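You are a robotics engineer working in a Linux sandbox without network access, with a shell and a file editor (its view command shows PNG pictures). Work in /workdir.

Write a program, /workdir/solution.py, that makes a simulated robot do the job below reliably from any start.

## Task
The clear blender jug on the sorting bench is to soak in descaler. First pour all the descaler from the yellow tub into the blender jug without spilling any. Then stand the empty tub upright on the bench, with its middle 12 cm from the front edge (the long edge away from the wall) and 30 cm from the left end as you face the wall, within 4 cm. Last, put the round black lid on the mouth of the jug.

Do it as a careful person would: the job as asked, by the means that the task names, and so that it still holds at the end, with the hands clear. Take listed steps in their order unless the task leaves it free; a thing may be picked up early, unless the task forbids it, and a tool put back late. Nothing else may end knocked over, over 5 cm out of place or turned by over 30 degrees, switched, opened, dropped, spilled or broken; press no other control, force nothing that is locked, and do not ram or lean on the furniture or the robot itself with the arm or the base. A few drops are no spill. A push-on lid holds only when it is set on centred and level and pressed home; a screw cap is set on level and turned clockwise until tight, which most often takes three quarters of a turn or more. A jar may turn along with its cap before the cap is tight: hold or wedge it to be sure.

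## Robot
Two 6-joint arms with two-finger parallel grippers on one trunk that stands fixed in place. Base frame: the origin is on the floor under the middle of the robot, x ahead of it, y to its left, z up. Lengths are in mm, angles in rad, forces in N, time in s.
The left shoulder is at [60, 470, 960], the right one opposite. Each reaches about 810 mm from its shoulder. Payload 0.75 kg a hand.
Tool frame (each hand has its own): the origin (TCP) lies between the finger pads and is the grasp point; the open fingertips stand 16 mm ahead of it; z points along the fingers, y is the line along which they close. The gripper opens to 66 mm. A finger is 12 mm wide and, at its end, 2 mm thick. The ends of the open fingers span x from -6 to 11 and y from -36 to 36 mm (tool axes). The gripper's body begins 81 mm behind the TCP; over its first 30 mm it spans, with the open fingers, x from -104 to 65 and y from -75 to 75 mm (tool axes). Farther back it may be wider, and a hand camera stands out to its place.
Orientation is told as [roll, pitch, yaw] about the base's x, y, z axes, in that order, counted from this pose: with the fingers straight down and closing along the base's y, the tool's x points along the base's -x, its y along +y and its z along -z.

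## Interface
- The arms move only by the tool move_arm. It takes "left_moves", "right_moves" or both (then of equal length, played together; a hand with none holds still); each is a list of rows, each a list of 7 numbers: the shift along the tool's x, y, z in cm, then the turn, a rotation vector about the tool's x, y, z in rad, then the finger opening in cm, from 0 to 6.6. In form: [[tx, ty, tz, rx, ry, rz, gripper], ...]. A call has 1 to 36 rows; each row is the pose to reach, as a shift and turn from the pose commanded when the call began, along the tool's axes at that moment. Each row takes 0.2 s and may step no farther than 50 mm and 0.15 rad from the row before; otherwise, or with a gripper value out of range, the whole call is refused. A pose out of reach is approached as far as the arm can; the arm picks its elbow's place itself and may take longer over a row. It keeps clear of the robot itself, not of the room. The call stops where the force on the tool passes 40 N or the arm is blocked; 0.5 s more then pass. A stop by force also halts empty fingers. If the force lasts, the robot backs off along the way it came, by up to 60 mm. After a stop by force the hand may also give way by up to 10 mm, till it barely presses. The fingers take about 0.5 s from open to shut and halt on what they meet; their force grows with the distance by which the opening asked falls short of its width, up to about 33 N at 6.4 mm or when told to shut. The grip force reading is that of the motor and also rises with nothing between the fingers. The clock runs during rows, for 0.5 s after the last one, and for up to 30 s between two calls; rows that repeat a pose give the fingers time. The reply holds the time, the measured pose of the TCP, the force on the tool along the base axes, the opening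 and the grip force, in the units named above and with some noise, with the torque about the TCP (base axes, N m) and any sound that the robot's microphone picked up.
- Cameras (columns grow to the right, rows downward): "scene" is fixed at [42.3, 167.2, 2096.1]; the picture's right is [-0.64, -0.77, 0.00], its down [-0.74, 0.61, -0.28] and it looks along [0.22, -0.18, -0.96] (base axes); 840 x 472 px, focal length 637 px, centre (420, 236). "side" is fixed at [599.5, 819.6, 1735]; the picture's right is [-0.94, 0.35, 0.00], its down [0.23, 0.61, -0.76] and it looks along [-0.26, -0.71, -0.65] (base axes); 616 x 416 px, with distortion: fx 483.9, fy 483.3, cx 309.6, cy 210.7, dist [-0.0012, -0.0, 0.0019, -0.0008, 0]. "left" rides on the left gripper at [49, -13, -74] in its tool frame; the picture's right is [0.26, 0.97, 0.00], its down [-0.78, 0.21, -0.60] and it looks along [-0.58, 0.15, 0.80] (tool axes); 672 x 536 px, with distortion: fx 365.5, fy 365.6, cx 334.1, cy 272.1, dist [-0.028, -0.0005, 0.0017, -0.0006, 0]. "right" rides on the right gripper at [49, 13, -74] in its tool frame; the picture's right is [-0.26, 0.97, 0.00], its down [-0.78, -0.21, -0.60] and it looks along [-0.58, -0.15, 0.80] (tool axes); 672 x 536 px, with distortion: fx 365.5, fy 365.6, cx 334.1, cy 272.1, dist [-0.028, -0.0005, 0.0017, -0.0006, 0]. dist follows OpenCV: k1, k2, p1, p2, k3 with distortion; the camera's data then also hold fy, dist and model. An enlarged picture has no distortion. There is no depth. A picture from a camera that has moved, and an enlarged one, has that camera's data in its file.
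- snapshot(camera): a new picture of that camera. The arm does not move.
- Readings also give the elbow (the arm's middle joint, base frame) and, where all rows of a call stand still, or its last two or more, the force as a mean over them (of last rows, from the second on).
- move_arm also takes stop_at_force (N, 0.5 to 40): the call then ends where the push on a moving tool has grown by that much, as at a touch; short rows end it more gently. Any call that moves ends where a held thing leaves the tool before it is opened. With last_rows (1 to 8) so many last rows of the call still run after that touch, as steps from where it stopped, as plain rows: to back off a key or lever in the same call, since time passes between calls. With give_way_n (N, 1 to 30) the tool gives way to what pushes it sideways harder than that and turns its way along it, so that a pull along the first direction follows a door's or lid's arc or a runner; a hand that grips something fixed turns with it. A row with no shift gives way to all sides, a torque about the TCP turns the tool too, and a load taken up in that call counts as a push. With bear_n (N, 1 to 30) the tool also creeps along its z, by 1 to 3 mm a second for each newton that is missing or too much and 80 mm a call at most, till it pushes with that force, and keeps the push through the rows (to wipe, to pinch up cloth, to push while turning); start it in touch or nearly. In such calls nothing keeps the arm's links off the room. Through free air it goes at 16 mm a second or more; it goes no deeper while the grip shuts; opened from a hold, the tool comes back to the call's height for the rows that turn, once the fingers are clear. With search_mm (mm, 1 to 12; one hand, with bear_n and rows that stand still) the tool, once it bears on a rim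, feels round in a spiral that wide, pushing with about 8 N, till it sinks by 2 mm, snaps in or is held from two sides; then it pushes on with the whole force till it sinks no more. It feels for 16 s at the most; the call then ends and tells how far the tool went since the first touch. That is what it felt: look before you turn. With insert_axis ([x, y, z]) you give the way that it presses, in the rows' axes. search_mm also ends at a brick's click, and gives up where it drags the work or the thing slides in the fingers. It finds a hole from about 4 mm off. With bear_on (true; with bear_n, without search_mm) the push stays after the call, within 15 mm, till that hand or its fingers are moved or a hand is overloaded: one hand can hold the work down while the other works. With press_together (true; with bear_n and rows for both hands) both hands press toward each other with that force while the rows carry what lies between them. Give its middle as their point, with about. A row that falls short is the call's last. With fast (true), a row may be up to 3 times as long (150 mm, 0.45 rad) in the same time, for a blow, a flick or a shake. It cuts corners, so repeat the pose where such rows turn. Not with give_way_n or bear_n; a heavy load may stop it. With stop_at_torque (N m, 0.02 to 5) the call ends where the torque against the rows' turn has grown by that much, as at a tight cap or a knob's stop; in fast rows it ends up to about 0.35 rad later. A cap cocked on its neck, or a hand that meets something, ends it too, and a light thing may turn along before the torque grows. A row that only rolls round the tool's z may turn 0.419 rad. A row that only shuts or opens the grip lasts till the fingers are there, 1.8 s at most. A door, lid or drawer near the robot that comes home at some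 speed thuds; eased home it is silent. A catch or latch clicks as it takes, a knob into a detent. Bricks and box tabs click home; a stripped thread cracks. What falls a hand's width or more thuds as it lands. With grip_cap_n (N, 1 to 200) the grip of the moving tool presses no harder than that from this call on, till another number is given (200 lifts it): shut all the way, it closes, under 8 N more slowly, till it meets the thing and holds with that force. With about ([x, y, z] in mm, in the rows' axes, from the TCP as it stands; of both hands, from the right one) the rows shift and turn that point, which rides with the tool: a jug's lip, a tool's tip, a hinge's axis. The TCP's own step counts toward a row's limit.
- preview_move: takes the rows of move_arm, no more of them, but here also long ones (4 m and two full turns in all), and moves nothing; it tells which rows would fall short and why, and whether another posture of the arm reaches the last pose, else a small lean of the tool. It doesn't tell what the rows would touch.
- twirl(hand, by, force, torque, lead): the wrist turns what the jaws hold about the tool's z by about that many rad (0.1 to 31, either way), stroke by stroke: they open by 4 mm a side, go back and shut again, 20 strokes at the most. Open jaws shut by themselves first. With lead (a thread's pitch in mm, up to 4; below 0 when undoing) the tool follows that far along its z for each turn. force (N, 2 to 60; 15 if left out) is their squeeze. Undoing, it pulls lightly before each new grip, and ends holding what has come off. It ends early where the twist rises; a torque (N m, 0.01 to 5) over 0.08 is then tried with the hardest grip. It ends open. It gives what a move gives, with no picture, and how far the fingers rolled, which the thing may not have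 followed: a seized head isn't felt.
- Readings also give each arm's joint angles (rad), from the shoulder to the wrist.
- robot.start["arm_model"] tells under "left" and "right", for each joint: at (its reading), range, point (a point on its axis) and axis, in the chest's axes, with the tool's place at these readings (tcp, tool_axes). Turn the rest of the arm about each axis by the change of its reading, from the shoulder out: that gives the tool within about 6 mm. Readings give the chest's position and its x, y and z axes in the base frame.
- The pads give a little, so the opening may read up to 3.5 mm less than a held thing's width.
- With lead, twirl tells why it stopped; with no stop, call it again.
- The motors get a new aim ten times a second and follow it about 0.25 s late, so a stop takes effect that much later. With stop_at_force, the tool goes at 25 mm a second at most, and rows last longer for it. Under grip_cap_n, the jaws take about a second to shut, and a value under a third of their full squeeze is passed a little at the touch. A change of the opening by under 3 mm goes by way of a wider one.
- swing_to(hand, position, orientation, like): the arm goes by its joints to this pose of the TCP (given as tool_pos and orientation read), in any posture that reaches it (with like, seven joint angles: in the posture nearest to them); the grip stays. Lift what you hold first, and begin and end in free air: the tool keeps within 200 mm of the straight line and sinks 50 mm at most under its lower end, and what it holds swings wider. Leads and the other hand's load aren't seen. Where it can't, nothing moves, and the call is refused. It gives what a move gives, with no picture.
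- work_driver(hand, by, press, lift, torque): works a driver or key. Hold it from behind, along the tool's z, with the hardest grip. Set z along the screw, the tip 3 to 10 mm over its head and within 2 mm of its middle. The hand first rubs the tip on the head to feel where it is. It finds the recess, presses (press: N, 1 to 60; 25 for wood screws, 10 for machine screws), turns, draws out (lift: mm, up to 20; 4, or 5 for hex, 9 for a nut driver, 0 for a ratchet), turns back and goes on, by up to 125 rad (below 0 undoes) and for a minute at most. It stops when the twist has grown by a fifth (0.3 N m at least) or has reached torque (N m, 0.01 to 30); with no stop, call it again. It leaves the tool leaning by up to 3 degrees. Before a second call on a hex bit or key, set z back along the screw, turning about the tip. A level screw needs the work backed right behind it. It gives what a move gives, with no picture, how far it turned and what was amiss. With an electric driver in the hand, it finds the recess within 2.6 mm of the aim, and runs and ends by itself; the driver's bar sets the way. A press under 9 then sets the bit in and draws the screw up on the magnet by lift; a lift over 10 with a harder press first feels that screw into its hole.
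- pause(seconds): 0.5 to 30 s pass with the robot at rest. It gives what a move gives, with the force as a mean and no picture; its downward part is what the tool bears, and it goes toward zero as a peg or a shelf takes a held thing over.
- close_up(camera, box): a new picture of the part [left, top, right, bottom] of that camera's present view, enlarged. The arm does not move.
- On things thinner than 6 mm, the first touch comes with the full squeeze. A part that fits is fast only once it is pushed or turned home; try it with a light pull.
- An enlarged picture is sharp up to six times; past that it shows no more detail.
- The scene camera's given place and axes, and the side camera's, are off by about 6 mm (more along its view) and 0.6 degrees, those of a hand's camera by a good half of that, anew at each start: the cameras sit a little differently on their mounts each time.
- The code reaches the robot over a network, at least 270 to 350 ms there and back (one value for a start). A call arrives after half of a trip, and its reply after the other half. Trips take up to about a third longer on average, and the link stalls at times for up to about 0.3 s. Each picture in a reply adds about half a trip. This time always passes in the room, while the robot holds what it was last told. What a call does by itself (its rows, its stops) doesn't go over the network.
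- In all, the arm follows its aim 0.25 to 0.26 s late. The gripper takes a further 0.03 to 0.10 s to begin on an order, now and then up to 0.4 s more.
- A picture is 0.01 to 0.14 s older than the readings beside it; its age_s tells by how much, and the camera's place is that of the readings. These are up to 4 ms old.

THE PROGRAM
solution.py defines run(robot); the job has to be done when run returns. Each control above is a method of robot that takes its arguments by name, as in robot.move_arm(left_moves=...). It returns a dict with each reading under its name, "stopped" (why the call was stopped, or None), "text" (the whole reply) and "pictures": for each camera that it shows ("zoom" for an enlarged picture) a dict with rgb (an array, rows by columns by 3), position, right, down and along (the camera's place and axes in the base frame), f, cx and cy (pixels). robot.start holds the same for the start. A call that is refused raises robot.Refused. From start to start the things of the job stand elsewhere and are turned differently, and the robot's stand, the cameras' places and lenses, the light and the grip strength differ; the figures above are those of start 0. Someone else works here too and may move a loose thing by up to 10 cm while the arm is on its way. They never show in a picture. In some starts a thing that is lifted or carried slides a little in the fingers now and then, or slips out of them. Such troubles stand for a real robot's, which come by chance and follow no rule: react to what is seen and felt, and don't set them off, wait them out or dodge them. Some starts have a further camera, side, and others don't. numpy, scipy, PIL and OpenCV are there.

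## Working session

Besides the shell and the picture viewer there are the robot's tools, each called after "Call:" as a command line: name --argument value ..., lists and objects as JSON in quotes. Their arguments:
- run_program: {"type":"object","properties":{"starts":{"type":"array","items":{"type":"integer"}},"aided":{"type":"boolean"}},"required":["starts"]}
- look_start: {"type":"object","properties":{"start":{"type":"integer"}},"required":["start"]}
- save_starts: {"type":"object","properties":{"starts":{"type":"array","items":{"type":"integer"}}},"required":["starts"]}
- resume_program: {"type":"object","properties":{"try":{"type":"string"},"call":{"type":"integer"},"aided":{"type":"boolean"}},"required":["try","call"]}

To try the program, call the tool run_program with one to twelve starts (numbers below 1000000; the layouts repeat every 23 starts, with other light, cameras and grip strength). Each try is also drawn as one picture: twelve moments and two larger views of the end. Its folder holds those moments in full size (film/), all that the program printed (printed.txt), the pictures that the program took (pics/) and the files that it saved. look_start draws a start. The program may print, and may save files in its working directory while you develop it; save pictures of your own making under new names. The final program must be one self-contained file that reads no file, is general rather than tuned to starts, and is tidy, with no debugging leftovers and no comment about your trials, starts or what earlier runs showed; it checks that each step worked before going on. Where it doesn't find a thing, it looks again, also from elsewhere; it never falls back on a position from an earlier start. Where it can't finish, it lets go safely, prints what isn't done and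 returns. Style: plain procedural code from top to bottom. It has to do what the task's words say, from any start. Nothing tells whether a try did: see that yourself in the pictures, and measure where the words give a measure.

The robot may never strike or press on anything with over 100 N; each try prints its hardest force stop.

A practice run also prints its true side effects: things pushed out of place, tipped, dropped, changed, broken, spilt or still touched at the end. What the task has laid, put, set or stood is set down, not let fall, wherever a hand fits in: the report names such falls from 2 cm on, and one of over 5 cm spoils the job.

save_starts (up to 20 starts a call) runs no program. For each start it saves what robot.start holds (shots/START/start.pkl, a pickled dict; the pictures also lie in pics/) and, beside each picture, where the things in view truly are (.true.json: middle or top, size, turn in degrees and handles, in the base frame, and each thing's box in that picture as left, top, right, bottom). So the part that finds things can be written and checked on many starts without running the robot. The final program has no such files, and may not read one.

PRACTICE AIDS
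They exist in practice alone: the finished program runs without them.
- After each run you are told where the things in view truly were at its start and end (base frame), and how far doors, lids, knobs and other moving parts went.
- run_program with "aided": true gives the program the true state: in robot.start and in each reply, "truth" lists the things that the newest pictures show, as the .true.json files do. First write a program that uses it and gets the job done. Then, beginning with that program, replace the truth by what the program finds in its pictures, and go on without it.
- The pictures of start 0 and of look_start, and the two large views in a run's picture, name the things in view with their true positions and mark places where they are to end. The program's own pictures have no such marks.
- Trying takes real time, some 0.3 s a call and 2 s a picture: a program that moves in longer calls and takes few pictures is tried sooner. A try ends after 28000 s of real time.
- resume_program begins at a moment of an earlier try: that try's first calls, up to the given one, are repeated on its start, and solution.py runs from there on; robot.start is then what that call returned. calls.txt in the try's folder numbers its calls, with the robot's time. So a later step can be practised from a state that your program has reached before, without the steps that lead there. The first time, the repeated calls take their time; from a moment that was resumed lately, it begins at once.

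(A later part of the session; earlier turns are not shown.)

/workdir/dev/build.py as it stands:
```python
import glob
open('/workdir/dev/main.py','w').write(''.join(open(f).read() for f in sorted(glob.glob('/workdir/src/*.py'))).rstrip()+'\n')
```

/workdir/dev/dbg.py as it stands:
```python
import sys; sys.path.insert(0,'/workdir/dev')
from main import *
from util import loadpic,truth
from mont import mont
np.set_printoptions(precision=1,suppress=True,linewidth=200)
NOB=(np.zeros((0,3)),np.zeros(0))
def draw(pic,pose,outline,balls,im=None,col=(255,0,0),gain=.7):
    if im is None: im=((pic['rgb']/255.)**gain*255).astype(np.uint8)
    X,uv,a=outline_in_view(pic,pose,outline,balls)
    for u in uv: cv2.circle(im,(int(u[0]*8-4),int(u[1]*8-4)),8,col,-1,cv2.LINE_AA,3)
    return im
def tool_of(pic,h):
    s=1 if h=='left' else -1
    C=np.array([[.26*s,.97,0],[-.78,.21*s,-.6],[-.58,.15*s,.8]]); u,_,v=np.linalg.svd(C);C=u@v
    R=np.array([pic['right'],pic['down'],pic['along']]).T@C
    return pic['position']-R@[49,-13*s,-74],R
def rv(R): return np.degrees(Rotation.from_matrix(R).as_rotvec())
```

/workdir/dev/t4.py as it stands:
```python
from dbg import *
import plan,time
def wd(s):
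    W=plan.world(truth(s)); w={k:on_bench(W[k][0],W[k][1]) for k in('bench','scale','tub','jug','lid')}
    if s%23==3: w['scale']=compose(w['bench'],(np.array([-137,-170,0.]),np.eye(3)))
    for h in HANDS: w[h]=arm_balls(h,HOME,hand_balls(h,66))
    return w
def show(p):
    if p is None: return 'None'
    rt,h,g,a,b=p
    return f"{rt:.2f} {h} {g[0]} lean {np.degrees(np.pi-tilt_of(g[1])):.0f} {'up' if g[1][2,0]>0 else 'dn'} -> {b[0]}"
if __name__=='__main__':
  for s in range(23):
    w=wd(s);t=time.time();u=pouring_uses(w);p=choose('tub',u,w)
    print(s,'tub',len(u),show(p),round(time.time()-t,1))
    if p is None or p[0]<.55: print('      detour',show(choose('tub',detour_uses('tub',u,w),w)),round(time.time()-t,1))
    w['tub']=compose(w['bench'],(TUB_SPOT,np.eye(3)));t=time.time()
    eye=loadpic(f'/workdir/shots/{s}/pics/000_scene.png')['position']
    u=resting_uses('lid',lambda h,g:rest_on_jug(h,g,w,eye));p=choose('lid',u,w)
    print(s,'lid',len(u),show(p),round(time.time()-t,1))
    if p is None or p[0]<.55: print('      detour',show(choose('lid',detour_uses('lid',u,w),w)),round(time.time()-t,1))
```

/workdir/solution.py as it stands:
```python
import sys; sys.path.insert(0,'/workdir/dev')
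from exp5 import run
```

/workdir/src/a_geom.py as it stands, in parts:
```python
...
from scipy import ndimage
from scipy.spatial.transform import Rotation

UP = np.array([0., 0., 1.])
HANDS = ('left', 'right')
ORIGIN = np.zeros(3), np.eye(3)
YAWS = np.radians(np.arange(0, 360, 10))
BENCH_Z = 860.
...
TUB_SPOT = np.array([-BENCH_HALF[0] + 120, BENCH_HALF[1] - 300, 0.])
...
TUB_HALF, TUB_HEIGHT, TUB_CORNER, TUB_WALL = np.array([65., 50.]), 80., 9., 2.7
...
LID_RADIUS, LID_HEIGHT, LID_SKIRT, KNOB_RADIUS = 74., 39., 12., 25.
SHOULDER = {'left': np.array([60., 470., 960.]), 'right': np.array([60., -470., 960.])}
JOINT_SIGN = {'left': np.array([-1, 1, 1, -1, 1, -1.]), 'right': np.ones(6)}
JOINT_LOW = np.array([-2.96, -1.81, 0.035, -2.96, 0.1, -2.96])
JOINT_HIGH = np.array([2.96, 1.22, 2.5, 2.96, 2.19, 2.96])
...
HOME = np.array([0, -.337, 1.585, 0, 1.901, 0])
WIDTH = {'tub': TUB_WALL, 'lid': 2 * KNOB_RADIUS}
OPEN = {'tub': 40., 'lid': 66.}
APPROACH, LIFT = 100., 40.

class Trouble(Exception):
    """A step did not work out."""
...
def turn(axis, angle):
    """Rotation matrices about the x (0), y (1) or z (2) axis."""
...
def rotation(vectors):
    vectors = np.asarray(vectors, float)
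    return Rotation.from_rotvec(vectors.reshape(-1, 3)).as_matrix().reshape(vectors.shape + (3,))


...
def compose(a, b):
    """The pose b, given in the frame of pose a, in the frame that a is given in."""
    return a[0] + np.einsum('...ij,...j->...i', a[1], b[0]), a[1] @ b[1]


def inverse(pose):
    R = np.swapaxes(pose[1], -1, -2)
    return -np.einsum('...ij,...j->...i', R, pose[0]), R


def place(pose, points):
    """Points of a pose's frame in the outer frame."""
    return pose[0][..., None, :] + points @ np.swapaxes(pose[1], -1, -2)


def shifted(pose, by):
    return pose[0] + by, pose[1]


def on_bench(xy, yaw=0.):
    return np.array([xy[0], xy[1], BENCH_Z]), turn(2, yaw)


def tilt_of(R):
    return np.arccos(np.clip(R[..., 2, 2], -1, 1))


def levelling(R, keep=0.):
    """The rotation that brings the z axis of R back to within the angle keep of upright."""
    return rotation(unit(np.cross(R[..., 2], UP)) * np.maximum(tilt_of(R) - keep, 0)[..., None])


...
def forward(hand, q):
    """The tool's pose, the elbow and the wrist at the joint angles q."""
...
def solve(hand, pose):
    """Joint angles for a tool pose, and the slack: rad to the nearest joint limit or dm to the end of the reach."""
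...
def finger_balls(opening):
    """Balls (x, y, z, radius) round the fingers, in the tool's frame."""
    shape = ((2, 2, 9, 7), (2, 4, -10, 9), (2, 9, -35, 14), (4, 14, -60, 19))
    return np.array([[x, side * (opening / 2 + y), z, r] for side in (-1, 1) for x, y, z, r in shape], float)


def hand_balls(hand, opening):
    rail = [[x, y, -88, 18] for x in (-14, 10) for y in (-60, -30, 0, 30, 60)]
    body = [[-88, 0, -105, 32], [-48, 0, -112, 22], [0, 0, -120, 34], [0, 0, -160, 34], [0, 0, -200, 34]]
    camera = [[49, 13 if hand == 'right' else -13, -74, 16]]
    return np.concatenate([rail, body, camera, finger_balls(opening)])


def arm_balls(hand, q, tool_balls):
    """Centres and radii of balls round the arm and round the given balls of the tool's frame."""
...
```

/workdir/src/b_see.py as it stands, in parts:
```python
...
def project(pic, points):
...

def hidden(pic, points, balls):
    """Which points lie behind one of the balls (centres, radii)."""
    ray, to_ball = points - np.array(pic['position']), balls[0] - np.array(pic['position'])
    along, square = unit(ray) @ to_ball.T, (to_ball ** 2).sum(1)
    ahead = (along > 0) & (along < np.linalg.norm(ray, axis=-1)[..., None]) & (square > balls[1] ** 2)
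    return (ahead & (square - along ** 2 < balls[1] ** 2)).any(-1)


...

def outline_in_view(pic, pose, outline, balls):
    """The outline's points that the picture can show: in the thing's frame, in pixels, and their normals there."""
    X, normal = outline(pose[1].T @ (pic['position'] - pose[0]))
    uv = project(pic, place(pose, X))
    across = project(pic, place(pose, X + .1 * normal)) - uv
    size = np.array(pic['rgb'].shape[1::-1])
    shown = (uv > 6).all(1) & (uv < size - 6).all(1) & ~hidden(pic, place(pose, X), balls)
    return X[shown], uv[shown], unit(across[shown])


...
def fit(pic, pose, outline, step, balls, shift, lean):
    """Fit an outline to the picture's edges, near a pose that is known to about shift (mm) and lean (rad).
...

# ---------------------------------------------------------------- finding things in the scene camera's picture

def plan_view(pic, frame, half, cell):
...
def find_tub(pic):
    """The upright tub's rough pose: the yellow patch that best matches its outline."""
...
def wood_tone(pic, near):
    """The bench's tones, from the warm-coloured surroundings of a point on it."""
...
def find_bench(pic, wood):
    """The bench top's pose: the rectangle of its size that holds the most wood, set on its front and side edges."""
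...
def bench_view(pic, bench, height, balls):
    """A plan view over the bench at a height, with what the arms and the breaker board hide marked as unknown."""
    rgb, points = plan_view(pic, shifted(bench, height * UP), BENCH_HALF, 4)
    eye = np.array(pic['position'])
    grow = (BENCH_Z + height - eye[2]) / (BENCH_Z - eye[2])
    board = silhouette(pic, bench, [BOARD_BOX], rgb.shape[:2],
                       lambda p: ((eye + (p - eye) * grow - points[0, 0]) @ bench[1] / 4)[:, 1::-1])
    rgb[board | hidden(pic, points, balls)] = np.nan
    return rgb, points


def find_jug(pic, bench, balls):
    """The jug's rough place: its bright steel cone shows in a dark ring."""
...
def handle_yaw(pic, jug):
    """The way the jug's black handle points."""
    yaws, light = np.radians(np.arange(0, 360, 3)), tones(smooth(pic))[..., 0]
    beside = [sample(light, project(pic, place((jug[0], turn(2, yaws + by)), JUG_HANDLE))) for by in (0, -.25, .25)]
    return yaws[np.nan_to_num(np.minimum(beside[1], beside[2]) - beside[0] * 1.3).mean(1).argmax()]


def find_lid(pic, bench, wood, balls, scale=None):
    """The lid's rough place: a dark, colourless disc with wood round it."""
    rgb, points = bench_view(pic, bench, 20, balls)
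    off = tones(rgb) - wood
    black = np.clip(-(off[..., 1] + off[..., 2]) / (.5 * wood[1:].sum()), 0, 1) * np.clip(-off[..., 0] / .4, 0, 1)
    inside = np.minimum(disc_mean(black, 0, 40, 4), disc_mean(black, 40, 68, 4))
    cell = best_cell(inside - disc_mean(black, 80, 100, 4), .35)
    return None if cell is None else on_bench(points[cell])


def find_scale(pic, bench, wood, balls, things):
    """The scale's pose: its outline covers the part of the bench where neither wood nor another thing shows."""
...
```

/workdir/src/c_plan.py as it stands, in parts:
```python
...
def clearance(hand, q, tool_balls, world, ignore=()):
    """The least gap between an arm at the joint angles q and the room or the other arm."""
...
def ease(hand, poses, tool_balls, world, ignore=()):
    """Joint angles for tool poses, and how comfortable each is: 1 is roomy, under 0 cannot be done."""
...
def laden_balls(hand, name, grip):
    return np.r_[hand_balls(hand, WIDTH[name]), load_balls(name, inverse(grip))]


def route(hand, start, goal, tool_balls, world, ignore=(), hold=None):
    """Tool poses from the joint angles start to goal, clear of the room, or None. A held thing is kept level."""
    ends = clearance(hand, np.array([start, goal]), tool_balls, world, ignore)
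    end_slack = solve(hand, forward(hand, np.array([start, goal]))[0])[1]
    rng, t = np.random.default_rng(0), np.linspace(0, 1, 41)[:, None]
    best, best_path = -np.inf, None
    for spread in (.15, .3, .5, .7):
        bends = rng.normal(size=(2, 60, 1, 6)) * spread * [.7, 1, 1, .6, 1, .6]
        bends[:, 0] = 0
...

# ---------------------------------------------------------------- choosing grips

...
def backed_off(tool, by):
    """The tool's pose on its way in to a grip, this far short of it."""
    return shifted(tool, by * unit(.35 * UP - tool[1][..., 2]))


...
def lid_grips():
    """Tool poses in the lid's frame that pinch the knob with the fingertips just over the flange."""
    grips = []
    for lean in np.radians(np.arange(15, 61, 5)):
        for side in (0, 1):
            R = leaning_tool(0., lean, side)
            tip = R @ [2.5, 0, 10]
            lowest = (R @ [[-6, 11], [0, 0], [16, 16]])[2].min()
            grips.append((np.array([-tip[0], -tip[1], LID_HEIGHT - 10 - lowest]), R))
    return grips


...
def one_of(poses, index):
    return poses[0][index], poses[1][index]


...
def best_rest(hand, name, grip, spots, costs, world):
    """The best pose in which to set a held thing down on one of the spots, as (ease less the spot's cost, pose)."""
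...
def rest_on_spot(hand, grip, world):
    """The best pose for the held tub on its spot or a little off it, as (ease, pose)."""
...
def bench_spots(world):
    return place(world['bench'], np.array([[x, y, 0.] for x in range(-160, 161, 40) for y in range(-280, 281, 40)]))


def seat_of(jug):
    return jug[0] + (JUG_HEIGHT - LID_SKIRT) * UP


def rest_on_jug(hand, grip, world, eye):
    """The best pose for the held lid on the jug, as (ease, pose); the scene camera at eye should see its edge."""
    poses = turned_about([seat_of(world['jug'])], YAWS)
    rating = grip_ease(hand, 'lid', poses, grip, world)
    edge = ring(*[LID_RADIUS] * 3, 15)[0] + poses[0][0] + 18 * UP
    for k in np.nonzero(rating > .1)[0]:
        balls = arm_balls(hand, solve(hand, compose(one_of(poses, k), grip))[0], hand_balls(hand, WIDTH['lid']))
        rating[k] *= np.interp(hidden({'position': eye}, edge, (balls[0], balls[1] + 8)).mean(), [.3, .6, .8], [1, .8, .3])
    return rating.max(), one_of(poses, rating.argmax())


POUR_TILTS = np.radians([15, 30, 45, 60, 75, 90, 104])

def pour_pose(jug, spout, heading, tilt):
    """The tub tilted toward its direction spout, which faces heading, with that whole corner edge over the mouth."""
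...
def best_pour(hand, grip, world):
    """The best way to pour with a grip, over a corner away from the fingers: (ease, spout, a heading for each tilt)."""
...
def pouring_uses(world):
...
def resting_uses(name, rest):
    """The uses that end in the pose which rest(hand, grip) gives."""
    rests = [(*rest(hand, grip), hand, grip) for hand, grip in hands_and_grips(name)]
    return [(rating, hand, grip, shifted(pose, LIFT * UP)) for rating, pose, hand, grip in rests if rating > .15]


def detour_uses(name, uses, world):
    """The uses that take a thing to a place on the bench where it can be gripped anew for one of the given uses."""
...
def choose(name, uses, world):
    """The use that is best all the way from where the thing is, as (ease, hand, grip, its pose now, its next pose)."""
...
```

```bash
cd /workdir && python3 - <<'E'
s=open('src/c_plan.py').read()
a,b=s.index('def route('),s.index('# ---------------------------------------------------------------- choosing grips')
s=s[:a]+'''def bent_paths(hand, start, goal, bends, hold):
    """Tool poses along the line between two sets of joint angles, bent by a shift and a yaw at three points."""
    t = np.linspace(0, 1, 41)[:, None]
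    p, R = forward(hand, start + t * (goal - start))[0]
    if hold is not None:
        tilts = tilt_of(R @ hold[1])
        R = levelling(R @ hold[1], np.maximum(tilts[0] * (1 - 2 * t[:, 0]), tilts[-1] * (2 * t[:, 0] - 1))) @ R
    bend = np.c_[7 * t * (1 - t) ** 5, 16 * t ** 2 * (1 - t) ** 2, 7 * t ** 5 * (1 - t)] * [2, 1, 2] @ bends
    return p + bend[..., :3], turn(2, bend[..., 3] / 300) @ R


def route(hand, start, goal, tool_balls, world, ignore=(), hold=None):
    """Tool poses from the joint angles start to goal, clear of the room, or None. A held thing is kept level."""
    ends = np.array([start, goal])
    end_gap, end_slack = clearance(hand, ends, tool_balls, world, ignore), solve(hand, forward(hand, ends)[0])[1]
    rng, mean, spread = np.random.default_rng(0), np.zeros((3, 4)), np.full((3, 4), 60.)
    best = np.inf, np.zeros((3, 4)), None
    for attempt in range(14):
        bends = np.r_[[best[1]], rng.normal(mean, spread, (59, 3, 4))]
        p, R = bent_paths(hand, start, goal, bends, hold)
        q, slack = solve(hand, (p, R))
        jumps = np.abs(np.diff(q, axis=1)).max(-1)
        gone = np.c_[np.zeros(len(p)), np.cumsum(np.linalg.norm(np.diff(p, axis=1), axis=-1) + 100 * jumps, 1)]
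        wanted = np.minimum(45, np.minimum(end_gap[0] + .1 * gone, end_gap[1] + .1 * (gone[:, -1:] - gone)))
        short = np.maximum(wanted - clearance(hand, q, tool_balls, world, ignore), 0) / (np.maximum(wanted, 0) / 3 + 3)
        strain = np.maximum(min(.12, end_slack.min()) - slack, 0) / .06
        worst = np.maximum(np.maximum(short, strain).max(1), jumps.max(1) / .35 * (jumps.max(1) > .35))
        cost = gone[:, -1] + 400 * worst + 800 * (short + strain).mean(1)
        order = cost.argsort()
        best = worst[order[0]], bends[order[0]], (p[order[0]], R[order[0]])
        if best[0] < .3 and (attempt > 2 or order[0] == attempt == 0):
            break
        mean, spread = bends[order[:6]].mean(0), .5 * spread + .5 * bends[order[:6]].std(0) + 2
    return best[2] if best[0] < 1 else None


'''+s[b:]
s=s.replace("np.arange(15, 61, 5)","np.arange(15, 66, 5)")
open('src/c_plan.py','w').write(s)
s=open('src/a_geom.py').read()
s=s.replace("APPROACH, LIFT = 100., 40.","APPROACH, LIFT = 100., 30.")
open('src/a_geom.py','w').write(s)
E
python3 dev/build.py; cd dev; python3 t4.py
```

```text
0 tub 61 1.00 left [ 0.  48.6 65. ] lean 35 dn -> [ 407.5  242.8 1104.2] 10.5
0 lid 26 1.00 left [-6.8 -0.  47.2] lean 55 dn -> [ 324.   182.3 1083. ] 2.8
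1 tub 94 0.95 right [ 0.  48.6 65. ] lean 55 dn -> [ 262.4   53.6 1101.5] 15.0
1 lid 33 0.98 right [-6.8 -0.  47.2] lean 55 dn -> [ 363.2   59.4 1083. ] 4.5
2 tub 78 0.65 right [ 0.  48.6 65. ] lean 60 dn -> [ 334.8   28.6 1101.5] 11.3
2 lid 26 0.94 right [-6.1 -0.  47.7] lean 50 dn -> [ 435.    16.7 1083. ] 4.3
3 tub 86 0.85 right [ 63.6 -16.   65. ] lean 60 dn -> [ 302.3  132.  1103.7] 14.1
3 lid 30 1.00 left [-6.8 -0.  47.2] lean 55 dn -> [ 390.    78.4 1083. ] 3.3
4 tub 76 0.98 left [63.6  0.  65. ] lean 49 dn -> [ 260.4   73.5 1104.2] 13.5
4 lid 30 0.97 right [-6.8 -0.  47.2] lean 55 dn -> [ 344.  134. 1083.] 2.7
5 tub 92 0.86 right [63.6 -8.  65. ] lean 55 dn -> [ 254.3  135.  1103.7] 11.8
5 lid 34 0.91 right [-6.1 -0.  47.7] lean 50 dn -> [ 342.    81.5 1083. ] 2.6
6 tub 90 0.25 right [63.6  0.  65. ] lean 49 dn -> [ 288.3  111.7 1103.7] 18.0
      detour 0.78 right [ 0.  48.6 65. ] lean 0 dn -> [370. -90. 890.] 37.1
6 lid 30 0.86 right [-6.8 -0.  47.2] lean 55 dn -> [ 376.    58.1 1083. ] 2.7
7 tub 96 0.34 right [ 0.  48.6 65. ] lean 35 dn -> [ 296.7   75.1 1104.2] 12.8
      detour 0.94 right [ 0.  48.6 65. ] lean 15 dn -> [ 450. -190.  890.] 20.0
7 lid 30 1.00 right [-5.3 -0.  48.1] lean 45 dn -> [ 380.3   14.6 1083. ] 3.3
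8 tub 100 0.87 right [63.6  0.  65. ] lean 49 dn -> [ 270.4  115.5 1103.7] 13.8
8 lid 34 1.00 right [-5.3 -0.  48.1] lean 45 dn -> [ 347.5   47.6 1083. ] 2.3
9 tub 100 0.76 right [ 0.  48.6 65. ] lean 49 dn -> [ 258.9   40.3 1101.5] 14.2
9 lid 32 0.87 right [-7.4 -0.  46.5] lean 60 dn -> [ 359.7   46.  1083. ] 2.6
10 tub 96 0.72 right [ 0.  48.6 65. ] lean 60 dn -> [ 377.1  -10.2 1101.5] 13.0
10 lid 33 1.00 right [-6.8 -0.  47.2] lean 55 dn -> [ 331.7   80.  1083. ] 2.4
11 tub 104 0.69 right [ 0.  48.6 65. ] lean 49 dn -> [ 187.8   56.4 1101.5] 18.3
11 lid 37 0.98 right [-6.1 -0.  47.7] lean 50 dn -> [ 288.6   62.1 1083. ] 2.9
12 tub 102 0.77 right [ 0.  48.6 65. ] lean 49 dn -> [ 232.    58.8 1101.5] 14.8
12 lid 34 1.00 right [-6.1 -0.  47.7] lean 50 dn -> [ 332.8   64.5 1083. ] 3.5
13 tub 94 0.89 right [ 0.  48.6 65. ] lean 60 dn -> [ 424.5  -43.8 1101.5] 14.2
13 lid 32 1.00 right [-6.1 -0.  47.7] lean 50 dn -> [ 379.1   46.3 1083. ] 2.4
14 tub 76 0.83 left [ 0.  48.6 65. ] lean 25 dn -> [ 239.6  125.2 1101.5] 12.6
14 lid 30 1.00 left [-3.7 -0.  48.4] lean 35 dn -> [ 339.8  137.  1083. ] 2.6
15 tub 80 0.92 left [ 0.  48.6 65. ] lean 60 dn -> [ 436.8  176.5 1104.2] 11.2
15 lid 30 0.87 right [-7.4 -0.  46.5] lean 60 dn -> [ 379.   91. 1083.] 2.5
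16 tub 56 0.23 right [ 0.  48.6 65. ] lean 60 dn -> [ 416.8  147.3 1104.2] 8.5
      detour 0.87 right [63.6  0.  65. ] lean 0 dn -> [ 400. -140.  890.] 15.1
16 lid 22 0.73 right [-6.8 -0.  47.2] lean 55 dn -> [ 474.6   61.9 1083. ] 3.3
17 tub 92 0.28 right [ 0.  48.6 65. ] lean 49 dn -> [ 298.3  155.4 1104.2] 12.1
      detour 0.97 right [ 0.  48.6 65. ] lean 0 dn -> [ 400. -100.  890.] 18.8
17 lid 32 0.92 right [-6.8 -0.  47.2] lean 55 dn -> [ 370.1   81.3 1083. ] 3.0
18 tub 60 0.90 left [63.6  0.  65. ] lean 15 dn -> [ 350.    64.7 1104.2] 8.8
18 lid 24 0.50 right [-8.  -0.  45.7] lean 65 dn -> [ 424.1  136.5 1083. ] 2.3
      detour 0.31 right [-7.4 -0.  46.5] lean 60 dn -> [600.  80. 890.] 5.7
19 tub 96 0.88 right [ 0.  48.6 65. ] lean 49 dn -> [ 290.3   19.5 1101.5] 14.5
19 lid 30 0.91 right [-6.8 -0.  47.2] lean 55 dn -> [ 390.5    7.7 1083. ] 3.9
20 tub 96 0.51 right [63.6  0.  65. ] lean 49 dn -> [ 443.3   20.5 1103.7] 12.9
      detour 0.98 right [ 0.  48.6 65. ] lean 0 dn -> [ 360. -100.  890.] 20.4
20 lid 32 1.00 right [-6.8 -0.  47.2] lean 55 dn -> [ 353.1   69.7 1083. ] 3.1
21 tub 80 0.57 right [63.6 -8.  65. ] lean 55 up -> [ 281.5  156.7 1104.2] 15.4
21 lid 31 0.94 right [-6.8 -0.  47.2] lean 55 dn -> [ 367.    98.8 1083. ] 2.7
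22 tub 80 0.78 right [ 63.6 -16.   65. ] lean 60 dn -> [ 197.8  164.  1104.2] 14.3
22 lid 32 1.00 left [-6.8 -0.  47.2] lean 55 dn -> [ 297.9  138.9 1083. ] 2.6
```

```bash
cd /workdir && python3 - <<'E'
s=open('src/b_see.py').read()
s=s.replace('''def hidden(pic, points, balls):
    """Which points lie behind one of the balls (centres, radii)."""
    ray, to_ball = points - np.array(pic['position']), balls[0] - np.array(pic['position'])''','''def hidden(eye, points, balls):
    """Which points lie behind one of the balls (centres, radii)."""
    ray, to_ball = points - eye, balls[0] - eye''')
s=s.replace("~hidden(pic, place(pose, X), balls)","~hidden(pic['position'], place(pose, X), balls)").replace("hidden(pic, points, balls)] = np.nan","hidden(eye, points, balls)] = np.nan")
s=s.replace("def find_lid(pic, bench, wood, balls, scale=None)","def find_lid(pic, bench, wood, balls)")
s=s.replace('''def outline_in_view(''','''# For each feature: its outline, the look of its edge, and how much of the outline a good fit must have on edges.
FEATURES = {'tub': (tub_outline, yellow_step, .55), 'lid': (lid_outline, dark_step, .4),
            'cone': (cone_outline, steel_step, .7), 'rim': (rim_outline, glass_step, .55)}


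def outline_in_view(''')
s=s.replace('''# ---------------------------------------------------------------- finding things in the scene camera's picture
''','''def match(pic, feature, pose, balls, shift, lean=EXACT):
    """The pose in which a feature shows near the given one, or None."""
    outline, step, least = FEATURES[feature]
    pose, quality = fit(pic, pose, outline, step, balls, shift, lean)
    return pose if quality > least else None


def share_in_view(eye, feature, pose, balls):
    points = place(pose, FEATURES[feature][0](pose[1].T @ (eye - pose[0]))[0])
    return 1 - hidden(eye, points, balls).mean()


# ---------------------------------------------------------------- finding things in a picture of the whole bench
''')
open('src/b_see.py','w').write(s)
s=open('src/c_plan.py').read()
s=s.replace("hidden({'position': eye}, edge","hidden(eye, edge")
open('src/c_plan.py','w').write(s)
s=open('src/a_geom.py').read()
s=s.replace("JOINT_SIGN = {'left': np.array([-1, 1, 1, -1, 1, -1.]), 'right': np.ones(6)}\n","")
s=s.replace("YAWS = ","EXACT = 1e-3\nYAWS = ",1)
open('src/a_geom.py','w').write(s)
E
cat > src/d_move.py <<'E'

# ---------------------------------------------------------------- moving

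def tool_pose(state, hand):
    reading = state['reading']
    R = Rotation.from_euler('xyz', reading[hand + '_orientation']).as_matrix() * [-1, 1, -1]
    return np.array(reading[hand + '_tool_pos']), R


def joints(state, hand):
    return solve(hand, tool_pose(state, hand))[0]


def take_in(state, reading):
    state['reading'] = reading
    for hand in HANDS:
        state['world'][hand] = arm_balls(hand, joints(state, hand), hand_balls(hand, reading[hand + '_gripper_width']))


def play(state, hand, poses):
    """One call that takes the tool through the poses, counted from where it is read to be."""
    p, R = compose(inverse(tool_pose(state, hand)), poses)
    rows = np.c_[p / 10, Rotation.from_matrix(R).as_rotvec(), np.full(len(p), state['opening'][hand] / 10)]
    try:
        take_in(state, state['robot'].move_arm(**{hand + '_moves': rows.tolist()}))
    except state['robot'].Refused as refusal:
        raise Trouble(f'a move was refused: {refusal}')
    if state['reading']['stopped']:
        raise Trouble(f"the {hand} arm stopped: {state['reading']['stopped']}")


def nudge(state, hand, by, rows=1):
    p, R = tool_pose(state, hand)
    play(state, hand, (p + np.outer(np.arange(1, rows + 1) / rows, by), np.array([R] * rows)))


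def follow(state, hand, path, stride):
    """Move along a path of tool poses by at most stride a row, easing in and out of every call."""
    turns = Rotation.from_matrix(path[1])
    steps = np.maximum(np.linalg.norm(np.diff(path[0], axis=0), axis=1), 280 * (turns[:-1].inv() * turns[1:]).magnitude())
    gone = np.r_[0, np.cumsum(steps + 1e-3)]
    calls = int(np.ceil(1.5 * gone[-1] / stride / 36))
    t = np.linspace(0, 1, max(int(np.ceil(1.5 * gone[-1] / stride / calls)), 3) + 1)
    for call in range(calls):
        s = (call + t * t * (3 - 2 * t)) / calls * gone[-1]
        p = np.stack([np.interp(s, gone, axis) for axis in path[0].T], -1)
        R = Slerp(gone, turns)(np.minimum(s, gone[-1])).as_matrix()
        now = tool_pose(state, hand)
        fading = 1 - t[:, None]
        p, R = p + fading * (now[0] - p[0]), rotation(fading * Rotation.from_matrix(now[1] @ R[0].T).as_rotvec()) @ R
        play(state, hand, (p[1:], R[1:]))


def go_straight(state, hand, goal, stride=12, within=np.inf):
    """Move the tool straight to a pose, and correct until it is read to be within that distance of it."""
    for _ in range(4):
        now = tool_pose(state, hand)
        follow(state, hand, (np.array([now[0], goal[0]]), np.array([now[1], goal[1]])), stride)
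        if np.linalg.norm(tool_pose(state, hand)[0] - goal[0]) < within:
            break


def travel(state, hand, goal):
    """Take an empty hand to a tool pose by a clear route."""
    path = route(hand, joints(state, hand), solve(hand, goal)[0], hand_balls(hand, OPEN['lid']), state['world'])
    if path is None:
        raise Trouble(f'the {hand} arm finds no clear route')
    follow(state, hand, path, 32)
    go_straight(state, hand, goal)


def back_off(state, hand):
    """Draw an open hand back from the thing between its fingers, as far as the arm comfortably goes."""
    ways = backed_off(tool_pose(state, hand), np.arange(10, APPROACH + 1, 10)[:, None])
    reach = np.cumprod(solve(hand, ways)[1] > 0).sum()
    if reach:
        go_straight(state, hand, (ways[0][reach - 1], ways[1]))


def go_home(state):
    for hand in HANDS:
        if np.abs(joints(state, hand) - HOME).max() > .15:
            travel(state, hand, forward(hand, HOME)[0])


def lower(state, hand, most):
    """Go down in short steps until the hand stops following; tells whether it did."""
    heights = [tool_pose(state, hand)[0][2]]
    for _ in range(int(most / 2.5)):
        nudge(state, hand, -2.5 * UP)
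        heights.append(tool_pose(state, hand)[0][2])
        if len(heights) > 3 and heights[-4] - heights[-1] < 3.5:
            return True
    return False

E
cat > src/e_look.py <<'E'

# ---------------------------------------------------------------- looking

def scene_eye(state):
    return state['scene']['position'] + state['scene_shift']


def scene_picture(state):
    return dict(state['robot'].snapshot(camera='scene')['pictures']['scene'], position=scene_eye(state))


def zoom_on(state, point, radius):
    """An enlarged picture from the scene camera of what lies within radius of a point."""
    scene = dict(state['scene'], position=scene_eye(state))
    size = np.array(scene['rgb'].shape[1::-1])
    half = size * min(radius * scene['f'] / np.linalg.norm(point - scene['position']) / size[1], .5)
    middle = np.clip(project(scene, point), half, size - half)
    reply = state['robot'].close_up(camera='scene', box=np.r_[middle - half, middle + half].tolist())
    return dict(reply['pictures']['zoom'], position=scene['position'])


def hand_picture(state, hand):
    return state['robot'].snapshot(camera=hand)['pictures'][hand]


def arms_in_the_way(state, margin=15):
    centres, radii = (np.concatenate(parts) for parts in zip(*(state['world'][hand] for hand in HANDS)))
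    return centres, radii + margin


def with_load(balls, name, pose):
    """The balls, and one more round the tub or the lid in a pose."""
    height, radius = (TUB_HEIGHT, 90) if name == 'tub' else (LID_HEIGHT, 80)
    return np.r_[balls[0], [pose[0] + height / 2 * pose[1][:, 2]]], np.r_[balls[1], radius]


def close_look(state, name, pose, shift, lean=EXACT):
    """The pose in which the scene camera shows the tub or the lid near the given one, or None."""
    pic = zoom_on(state, pose[0] + 30 * pose[1][:, 2], 125)
    return match(pic, name, pose, arms_in_the_way(state), shift, (lean, lean, .06 if name == 'tub' else EXACT))


def look_at_jug(state, jug, balls, shift):
    """The pose in which the scene camera shows the jug's cone or rim near the given one, or None."""
    pic = zoom_on(state, jug[0] + 130 * UP, 140)
    cone = match(pic, 'cone', jug, balls, (shift, shift, EXACT))
    if share_in_view(pic['position'], 'rim', cone or jug, balls) < .4:
        return cone
    return match(pic, 'rim', cone or jug, balls, (3, 3, EXACT)) or cone


def views(state):
    """Pictures of the bench: twice from the scene camera, then from each hand, held high over it."""
    for _ in range(2):
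        yield scene_picture(state)
    for hand, side in zip(HANDS, (1, -1)):
        home = forward(hand, HOME)[0]
        go_straight(state, hand, (np.array([260., side * 230, 1230]), turn(2, -side * .7) @ home[1]), 25)
        pic = hand_picture(state, hand)
        go_straight(state, hand, home, 25)
        yield pic


def search(state, pic, found):
    """Add what a picture shows to the things found so far."""
    balls, level = arms_in_the_way(state), (15, 15, EXACT)
    if 'tub' not in found and (tub := find_tub(pic)):
        found['tub'] = close_look(state, 'tub', tub, level) or tub
    if 'tub' not in found and 'bench' not in found:
        return
    wood = wood_tone(pic, found.get('tub', found.get('bench'))[0])
    if 'bench' not in found and (bench := find_bench(pic, wood)):
        found['bench'] = bench
    if 'bench' not in found:
        return
    if 'jug' not in found and (jug := find_jug(pic, found['bench'], balls)) and (jug := look_at_jug(state, jug, balls, 15)):
        found['jug'] = on_bench(jug[0], handle_yaw(pic, jug))
    if 'lid' not in found and (lid := find_lid(pic, found['bench'], wood, balls)):
        found['lid'] = close_look(state, 'lid', lid, level) or lid
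    things = [found[name] for name in ('tub', 'jug', 'lid') if name in found]
    if 'scale' not in found and (scale := find_scale(pic, found['bench'], wood, balls, things)):
        found['scale'] = scale


def survey(state, names):
    """Find the named things anew, with the arms out of the way."""
    go_home(state)
    found = {name: pose for name, pose in state['world'].items() if name in THINGS and name not in names}
    for pic in views(state):
        search(state, pic, found)
        if len(found) == len(THINGS):
            state['world'].update(found)
            return
    raise Trouble('cannot find the ' + ' and the '.join(name for name in THINGS if name not in found))


def sight(state, hand, name, pose, shift, lean):
    """The pose in which a hand's camera shows the tub or the lid near the given one, or None."""
    fingers = finger_balls(state['reading'][hand + '_gripper_width'])
    balls = place(tool_pose(state, hand), fingers[:, :3]), fingers[:, 3] + 2
    return match(hand_picture(state, hand), name, pose, balls, shift, (lean, lean, lean if name == 'tub' else EXACT))

E
cat > src/f_job.py <<'E'

# ---------------------------------------------------------------- picking up, carrying and setting down

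def held_grip(state):
    """The tool's pose, as it is read, in the frame of the held thing."""
    held = state['held']
    return inverse(compose((np.zeros(3), held['bias']), held['seen']))


def held_pose(state):
    return compose(tool_pose(state, state['held']['hand']), inverse(held_grip(state)))


def gripping(state, hand, name):
    low, high = (1, 8) if name == 'tub' else (42, 56)
    return low < state['reading'][hand + '_gripper_width'] < high


def set_fingers(state, hand, opening):
    state['opening'][hand] = opening
    nudge(state, hand, np.zeros(3), 4)


def check_hold(state):
    """Make sure that the thing is still in the hand, and note how far it has slid between the fingers."""
    held = state['held']
    hand, name = held['hand'], held['name']
    if not gripping(state, hand, name):
        raise Trouble(f'the {name} has slipped from the fingers')
    pic, (p, R) = hand_picture(state, hand), tool_pose(state, hand)
    pic = dict(pic, position=(pic['position'] - p) @ R, **{axis: pic[axis] @ R for axis in ('right', 'down', 'along')})
    fingers = finger_balls(WIDTH[name])
    for shift, lean in ((2, .03), (7, .12)):
        seen = match(pic, name, held['seen'], (fingers[:, :3], fingers[:, 3] + 2), (shift, .5, shift), (.01, lean, .01))
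        if seen:
            held['seen'] = seen
            return
    raise Trouble(f'the {name} has slid too far in the fingers')


def align_scene(state, shift):
    """Shift all that the scene camera tells so that it agrees with the arm about the held thing; tells whether it could."""
    pose, name = held_pose(state), state['held']['name']
    seen = close_look(state, name, pose, (shift, shift, 1), .04)
    if seen:
        middle = np.array([[0, 0, TUB_HEIGHT / 2 if name == 'tub' else LID_HEIGHT / 2]])
        by = (place(pose, middle) - place(seen, middle))[0] * (1 - UP)
        state['scene_shift'] = state['scene_shift'] + by
        state['world'].update({thing: shifted(state['world'][thing], by) for thing in THINGS})
    return seen is not None


def pick_up(state, name, hand, grip, pose):
    """Grip a thing that stands in a pose, guided by the hand's camera, and lift it."""
    state['opening'][hand] = OPEN[name]
    travel(state, hand, backed_off(compose(pose, grip), APPROACH))
    if share_in_view(scene_eye(state), name, pose, arms_in_the_way(state)) > .4:
        there = close_look(state, name, pose, (5, 5, EXACT))
        if there is None or np.linalg.norm(there[0] - pose[0]) > 10:
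            raise Trouble(f'the {name} is no longer where it was')
    seen = sight(state, hand, name, pose, 15, .06)
    for short in (50, 15, 0, 0):
        if seen:
            go_straight(state, hand, backed_off(compose(seen, grip), short))
            seen = sight(state, hand, name, seen, 3, .02)
        if not seen:
            raise Trouble(f'the {hand} camera does not show the {name} where it should be')
    set_fingers(state, hand, 0.)
    seen = sight(state, hand, name, seen, 3, .02) or seen
    tool = tool_pose(state, hand)
    state['held'] = {'hand': hand, 'name': name, 'seen': compose(inverse(tool), seen),
                     'bias': tool[1].T @ levelling(seen[1]) @ tool[1]}
    if not gripping(state, hand, name):
        raise Trouble(f'the fingers missed the {name}')
    go_straight(state, hand, shifted(tool, LIFT * UP), 6)
    check_hold(state)
    align_scene(state, 12)


def carry(state, goal):
    """Take the held thing to a pose by a clear route, keeping it level."""
    hand, name, grip = state['held']['hand'], state['held']['name'], held_grip(state)
    q, slack = solve(hand, compose(goal, grip))
    path = slack > 0 and route(hand, joints(state, hand), q, laden_balls(hand, name, grip), state['world'], (name,), inverse(grip))
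    if not path:
        raise Trouble(f'there is no clear route for the {name}')
    follow(state, hand, path, 18)
    check_hold(state)


def bring(state, goal, stride=10, within=np.inf):
    """Take the held thing straight to a pose."""
    go_straight(state, state['held']['hand'], compose(goal, held_grip(state)), stride, within)


def let_go(state):
    hand, name = state['held']['hand'], state['held']['name']
    if gripping(state, hand, name):
        state['world'][name] = held_pose(state)
    state['held'] = None
    set_fingers(state, hand, OPEN[name])
    back_off(state, hand)


def put_down(state, rest):
    """Stand the held thing on the bench in the pose rest."""
    carry(state, shifted(rest, LIFT * UP))
    bring(state, shifted(rest, 18 * UP))
    if not lower(state, state['held']['hand'], 50):
        raise Trouble(f"the {state['held']['name']} does not come to rest on the bench")
    let_go(state)


def take(state, name, find_uses):
    """Pick a thing up with a grip that suits its use, after shifting it on the bench if it stands badly for that."""
    world = state['world']
    uses = find_uses()
    plan = choose(name, uses, world)
    if plan is None or plan[0] < .55:
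        detour = choose(name, detour_uses(name, uses, world), world)
        if detour and (plan is None or detour[0] > plan[0] + .2):
            pick_up(state, name, *detour[1:4])
            put_down(state, shifted(detour[4], -LIFT * UP))
            survey(state, LOOSE)
            plan = choose(name, find_uses(), world)
    if plan is None:
        raise Trouble(f'the {name} is out of reach')
    pick_up(state, name, *plan[1:4])


def jug_share(state, balls):
    return np.mean([share_in_view(scene_eye(state), part, state['world']['jug'], balls) for part in ('cone', 'rim')])


def lookout_near(state, goal):
    """A pose for the held thing near goal in which it and the arm hide little of the jug from the scene camera."""
    hand, name, grip = state['held']['hand'], state['held']['name'], held_grip(state)
    offsets = np.concatenate([np.zeros((1, 3))] + [r * turn(2, YAWS[::3])[:, :, 0] for r in (50, 90, 130, 170)])
    poses = goal[0] + offsets, np.array([goal[1]] * len(offsets))
    q, rating = ease(hand, compose(poses, grip), laden_balls(hand, name, grip), state['world'], (name,))
    merit = np.full(len(q), -1.)
    for k in np.nonzero((rating > .3) & (np.abs(q - q[0]).max(1) < 1))[0]:
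        centres, radii = arm_balls(hand, q[k], hand_balls(hand, WIDTH[name]))
        share = jug_share(state, with_load((centres, radii + 15), name, one_of(poses, k)))
        merit[k] = min(share, .8) - np.linalg.norm(offsets[k]) / 800
    return one_of(poses, merit.argmax())


def jug_has_stayed(state):
    """Look at the jug past the held thing and note where it is; tells whether that is about where it was."""
    world, before = state['world'], state['world']['jug']
    balls = with_load(arms_in_the_way(state), state['held']['name'], held_pose(state))
    if jug_share(state, balls) < .25:
        return True
    jug = look_at_jug(state, before, balls, 5)
    if jug is None:
        pic = scene_picture(state)
        jug = find_jug(pic, world['bench'], balls)
        jug = jug and look_at_jug(state, jug, balls, 12)
        if jug is None:
            raise Trouble('the jug is no longer where it was')
        jug = on_bench(jug[0], handle_yaw(pic, jug))
    world['jug'] = jug
    return np.linalg.norm(jug[0] - before[0]) < 12


# ---------------------------------------------------------------- the job

def tip(state, spout, headings, first, last, stride):
    """Tilt the held tub over the jug from one angle to another."""
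    tilts = np.linspace(first, last, 40)
    poses = pour_pose(state['world']['jug'], spout, np.interp(tilts, POUR_TILTS, headings), tilts)
    follow(state, state['held']['hand'], compose(poses, held_grip(state)), stride)


def aim_tub(state):
    """Bring the tub over the jug and tilt it to just short of pouring; gives the spout and headings, or None."""
    rating, spout, headings = best_pour(state['held']['hand'], held_grip(state), state['world'])
    if rating < .05:
        raise Trouble('this grip does not reach the jug')
    carry(state, lookout_near(state, pour_pose(state['world']['jug'], spout, headings[0], POUR_TILTS[0])))
    align_scene(state, 10)
    if not jug_has_stayed(state):
        return None
    bring(state, pour_pose(state['world']['jug'], spout, headings[0], POUR_TILTS[0]))
    tip(state, spout, headings, POUR_TILTS[0], BRINK, 12)
    check_hold(state)
    align_scene(state, 8)
    if not jug_has_stayed(state):
        return None
    bring(state, pour_pose(state['world']['jug'], spout, np.interp(BRINK, POUR_TILTS, headings), BRINK), within=4)
    return spout, headings


def pour_descaler(state):
    survey(state, LOOSE)
    take(state, 'tub', lambda: pouring_uses(state['world']))
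    aim = aim_tub(state) or aim_tub(state) or aim_tub(state)
    if aim is None:
        raise Trouble('the jug does not stay in place')
    tip(state, *aim, BRINK, POUR_TILTS[-1], 7)
    take_in(state, state['robot'].pause(seconds=4))
    tip(state, *aim, POUR_TILTS[-1], POUR_TILTS[0], 20)
    check_hold(state)


def tub_on_spot(world):
    spot = place(world['bench'], TUB_SPOT[None])[0]
    return np.linalg.norm((world['tub'][0] - spot)[:2]) < 30


def stand_tub(state):
    world = state['world']
    if not state['held']:
        survey(state, ('tub',))
        if tub_on_spot(world):
            return
        take(state, 'tub', lambda: resting_uses('tub', lambda hand, grip: rest_on_spot(hand, grip, world)))
    rating, rest = rest_on_spot(state['held']['hand'], held_grip(state), world)
    if rating < 0:
        raise Trouble('this grip does not reach the spot for the tub')
    put_down(state, rest)
    survey(state, ('tub',))
    if not tub_on_spot(world):
        raise Trouble('the tub stands off its spot')


def aim_lid(state):
    """Bring the lid to hover level over the middle of the jug's mouth; tells whether the jug has stayed meanwhile."""
    world = state['world']
    rating, (seat, R) = rest_on_jug(state['held']['hand'], held_grip(state), world, scene_eye(state))
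    if rating < .05:
        raise Trouble('this grip does not reach the jug')
    carry(state, lookout_near(state, (seat + (LIFT + 5) * UP, R)))
    if not jug_has_stayed(state):
        return False
    bring(state, (seat_of(world['jug']) + LIFT * UP, R))
    check_hold(state)
    for shift in (8, 4, 3, 3, 3):
        if not align_scene(state, shift):
            raise Trouble('the scene camera does not show the lid over the jug')
        if shift < 4 and np.linalg.norm((held_pose(state)[0] - world['jug'][0])[:2]) < 1.2:
            break
        bring(state, (seat_of(world['jug']) + 23 * UP, R), within=1.5)
    return True


def cover_jug(state):
    world = state['world']
    if world['lid'][0][2] < BENCH_Z + 100:
        survey(state, ('jug', 'lid'))
    take(state, 'lid', lambda: resting_uses('lid', lambda hand, grip: rest_on_jug(hand, grip, world, scene_eye(state))))
    world['lid'] = on_bench(world['lid'][0])
    if not (aim_lid(state) or aim_lid(state) or aim_lid(state)):
        raise Trouble('the jug does not stay in place')
    if not lower(state, state['held']['hand'], 45):
        raise Trouble('the lid does not come to rest on the jug')
    let_go(state)
    go_home(state)
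    seat = seat_of(world['jug'])
    lid = close_look(state, 'lid', (seat, np.eye(3)), (5, 5, EXACT), .05)
    world['lid'] = lid or on_bench(seat)
    if lid is None or np.linalg.norm(lid[0] - seat) > 5 or tilt_of(lid[1]) > .07:
        raise Trouble('the lid does not sit in the mouth of the jug')


def clear_away(state):
    """Stand whatever is held on the bench, open the hands and take them home."""
    held, world = state['held'], state['world']
    if held and gripping(state, held['hand'], held['name']):
        spots = bench_spots(world)
        costs = np.linalg.norm(spots - world[held['name']][0], axis=1) / 1000
        rating, rest = best_rest(held['hand'], held['name'], held_grip(state), spots, costs, world)
        if rating < 0:
            raise Trouble(f"there is no room to set the {held['name']} down")
        put_down(state, rest)
    elif held:
        let_go(state)
    for hand in HANDS:
        if len(world) > len(HANDS) and clearance(hand, joints(state, hand), finger_balls(0), world) < 15:
            back_off(state, hand)
    go_home(state)


def run(robot):
    state = {'robot': robot, 'world': {}, 'held': None, 'opening': dict.fromkeys(HANDS, OPEN['lid']),
             'scene': robot.start['pictures']['scene'], 'scene_shift': np.zeros(3)}
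    take_in(state, robot.start)
    steps = [('pour the descaler into the jug', pour_descaler), ('stand the tub on its spot', stand_tub),
             ('put the lid on the jug', cover_jug), ('leave the tub on its spot', stand_tub)]
    troubles, tidy = 0, True
    while (steps or not tidy) and troubles < 12:
        try:
            if not tidy:
                clear_away(state)
                tidy = True
            if troubles > 7:
                break
            steps[0][1](state)
            steps.pop(0)
        except Trouble as trouble:
            print(f'Trouble: {trouble}.')
            troubles, tidy = troubles + 1, False
    for what, _ in steps:
        print(f'Not done: {what}.')
E
python3 - <<'E'
s=open('/workdir/src/a_geom.py').read()
s=s.replace("import Rotation\n","import Rotation, Slerp\n")
s=s.replace("ORIGIN =","THINGS, LOOSE = ('bench', 'scale', 'tub', 'jug', 'lid'), ('tub', 'jug', 'lid')\nORIGIN =",1)
open('/workdir/src/a_geom.py','w').write(s)
s=open('/workdir/src/c_plan.py').read()
s=s.replace("POUR_TILTS = np.radians([15, 30, 45, 60, 75, 90, 104])","POUR_TILTS, BRINK = np.radians([15, 30, 45, 60, 75, 90, 104]), np.radians(35)")
open('/workdir/src/c_plan.py','w').write(s)
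E
cat > dev/harness.py <<'E'
"""Runs main.run with a log of what it believes, beside the truth where the run is aided. The truth is never used."""
import sys,time; sys.path.insert(0,'/workdir/dev')
import numpy as np, cv2, main as M
from PIL import Image
from scipy.spatial.transform import Rotation
np.set_printoptions(precision=1,suppress=True,linewidth=220)
NAMES={'flat cell tub':'tub','blender jug':'jug','blender lid':'lid'}
LOG=open('log.txt','w'); T={}; N=[0,0]; S=[None]
def log(*a): print(*a,file=LOG,flush=True)
def rv(R): return np.degrees(Rotation.from_matrix(R).as_rotvec())
class Spy:
    def __init__(s,r): s.r=r; s.start=r.start; s.Refused=r.Refused; s.note(r.start)
    def note(s,rep):
        for t in rep.get('truth') or []:
            if t['name'] in NAMES: T[NAMES[t['name']]]=(N[0],t)
    def __getattr__(s,k):
        def f(**kw):
            N[0]+=1; rep=getattr(s.r,k)(**kw); s.note(rep)
            if k=='move_arm':
                h=[x for x in kw if 'moves' in x][0][:-6]; rows=np.array(kw[h+'_moves'])
                log(f'   #{N[0]} {h} n{len(rows)} t{rep["time_s"]}',np.array(rep[h+'_tool_pos']),'F',np.array(rep[h+'_wrist_force']),'w',rep[h+'_gripper_width'],rep[h+'_finger_force'],rep['stopped'] or '',*[v for k2,v in rep.items() if 'sound' in k2 or 'hear' in k2])
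            return rep
        return f
def true(name):
    if name not in T or T[name][0]<N[0]-1: return ''
    t=T[name][1]; c=np.array(t['centre'])
    if name=='jug': a=np.radians(t['yaw']); c=c-25*np.array([np.cos(a),np.sin(a),0])
    return f"TRUE {c} yaw {t['yaw']} tilt {t['tilt']}"
def centre(name,pose): return pose[0]+pose[1][:,2]*{'tub':40,'lid':19.5}.get(name,103)
def wrap(name,after=None,before=None):
    f=getattr(M,name)
    def g(*a,**k):
        if before: before(*a,**k)
        r=f(*a,**k)
        if after: after(r,*a,**k)
        return r
    setattr(M,name,g)
def on_fit(r,pic,pose,outline,step,balls,shift,lean):
    name=outline.__name__[:-8]; N[1]+=1
    X,uv,_=M.outline_in_view(pic,r[0],outline,balls)
    im=((pic['rgb']/255.)**.75*255).astype(np.uint8)
    for u in uv[::2]: cv2.circle(im,(int(u[0]*8-4),int(u[1]*8-4)),10,(255,0,0),-1,cv2.LINE_AA,3)
    Image.fromarray(im).save(f'fit{N[0]:03d}_{name}.jpg',quality=85)
    log(f' fit #{N[0]} {name} {"hand" if "dist" in pic else "scene"} q {r[1]:.2f} n {len(X)} d',centre(name,r[0])-centre(name,pose),rv(r[0][1]@pose[1].T),'at',centre(name,r[0]),'tilt %.1f'%np.degrees(M.tilt_of(r[0][1])),true({'cone':'jug','rim':'jug'}.get(name,name)))
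def on_held(tag):
    def f(r,state,*a):
        if state['held']:
            n=state['held']['name']; p=M.held_pose(state)
            log(f'{tag}: held {n}',centre(n,p),'tilt %.1f'%np.degrees(M.tilt_of(p[1])),true(n),'bias',rv(state['held']['bias']),'shift',state['scene_shift'])
    return f
def on_choose(r,name,uses,world):
    log('choose',name,len(uses),None if r is None else (round(float(r[0]),2),r[1],r[2][0],'lean %.0f'%np.degrees(np.pi-M.tilt_of(r[2][1])),'up' if r[2][1][2,0]>0 else 'dn',r[4][0]))
def on_survey(r,state,names):
    for n in M.THINGS: log('survey',n,state['world'][n][0],'yaw %.0f'%rv(state['world'][n][1])[2],true(n))
wrap('fit',on_fit); wrap('choose',on_choose); wrap('survey',on_survey)
for n in ('check_hold','align_scene'): wrap(n,on_held(n))
for n in ('pick_up','carry','put_down','lower','let_go','aim_tub','aim_lid','tip','go_home','clear_away','jug_has_stayed','pour_descaler','stand_tub','cover_jug'):
    wrap(n,before=lambda *a,n=n,**k: log(f'== {n} #{N[0]}'))
wrap('lower',lambda r,state,*a: (S[0].snapshot(camera='scene') if 'truth' in S[0].start else 0,on_held(f'lowered {r}')(r,state)))
def run(robot):
    t=time.time(); S[0]=Spy(robot); M.print=lambda *a: (print(*a),log('PRINT',*a))
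    M.run(S[0]); print('real %.0f s, calls %d'%(time.time()-t,N[0]))
E
python3 dev/build.py; echo "import sys; sys.path.insert(0,'/workdir/dev')
from harness import run" > solution.py; cd dev && python3 -c "import main"
```

```text
(no output)
```

Call:
run_program --starts '[0]' --aided true

```text
start 0: the program ran to its end; ended at 297 s after 126 calls; force stops 0; side effects: none; picture: runs/012_start0/film.png
truly, at the start (base frame, mm): flat cell tub middle [383.0, -68.0, 900.0], turned -4.0 degrees; blender jug middle [341.0, 164.0, 963.0], turned -47.0 degrees; sorting bench top [480.0, -120.0, 860.0], turned -90.0 degrees; blender lid middle [646.0, 76.0, 879.0], turned -120.0 degrees; scrap scale tare button middle [239.0, -350.0, 924.0], slid to -0.0 (shut 0.0, open 2.0); scrap scale middle [343.0, -290.0, 990.0], turned -90.0 degrees; breaker board till switch middle [646.0, -255.0, 1235.0], turned to 44.0 degrees (shut 0.0, open 44.0); ball bearing middle [503.0, 214.0, 864.0], turned -6.0 degrees; breaker board test switch middle [646.0, -205.0, 1235.0], turned to 44.0 degrees (shut 0.0, open 44.0)
truly, at the end (base frame, mm): flat cell tub middle [341.0, -56.0, 900.0], turned 9.0 degrees; blender jug middle [341.0, 164.0, 963.0], turned -47.0 degrees; sorting bench top [480.0, -120.0, 860.0], turned -90.0 degrees; blender lid middle [325.0, 181.0, 1072.0], turned -170.0 degrees; scrap scale tare button middle [239.0, -350.0, 924.0], slid to -0.0 (shut 0.0, open 2.0); scrap scale middle [343.0, -290.0, 990.0], turned -90.0 degrees; breaker board till switch middle [646.0, -255.0, 1235.0], turned to 44.0 degrees (shut 0.0, open 44.0); ball bearing middle [503.0, 214.0, 864.0], turned -6.0 degrees; breaker board test switch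 middle [646.0, -205.0, 1235.0], turned to 44.0 degrees (shut 0.0, open 44.0)
truly, parts that move: scrap scale tare button slides from 0 (shut) to 2 (open) mm: -0 at the start, -0 to -0 on the way, -0 at the end; breaker board till switch turns from 0 (shut) to 44 (open) degrees: 44 at the start, 44 to 44 on the way, 44 at the end; breaker board test switch turns from 0 (shut) to 44 (open) degrees: 44 at the start, 44 to 44 on the way, 44 at the end; breaker board main switch turns from 0 (shut) to 44 (open) degrees: 44 at the start, 44 to 44 on the way, 44 at the end; breaker board desk switch turns from 0 (shut) to 44 (open) degrees: 44 at the start, 44 to 44 on the way, 44 at the end; breaker board video switch turns from 0 (shut) to 44 (open) degrees: 44 at the start, 44 to 44 on the way, 44 at the end; breaker board motors switch turns from 0 (shut) to 44 (open) degrees: 44 at the start, 44 to 44 on the way, 44 at the end
Trouble: the left camera does not show the tub where it should be.
real 585 s, calls 126
```

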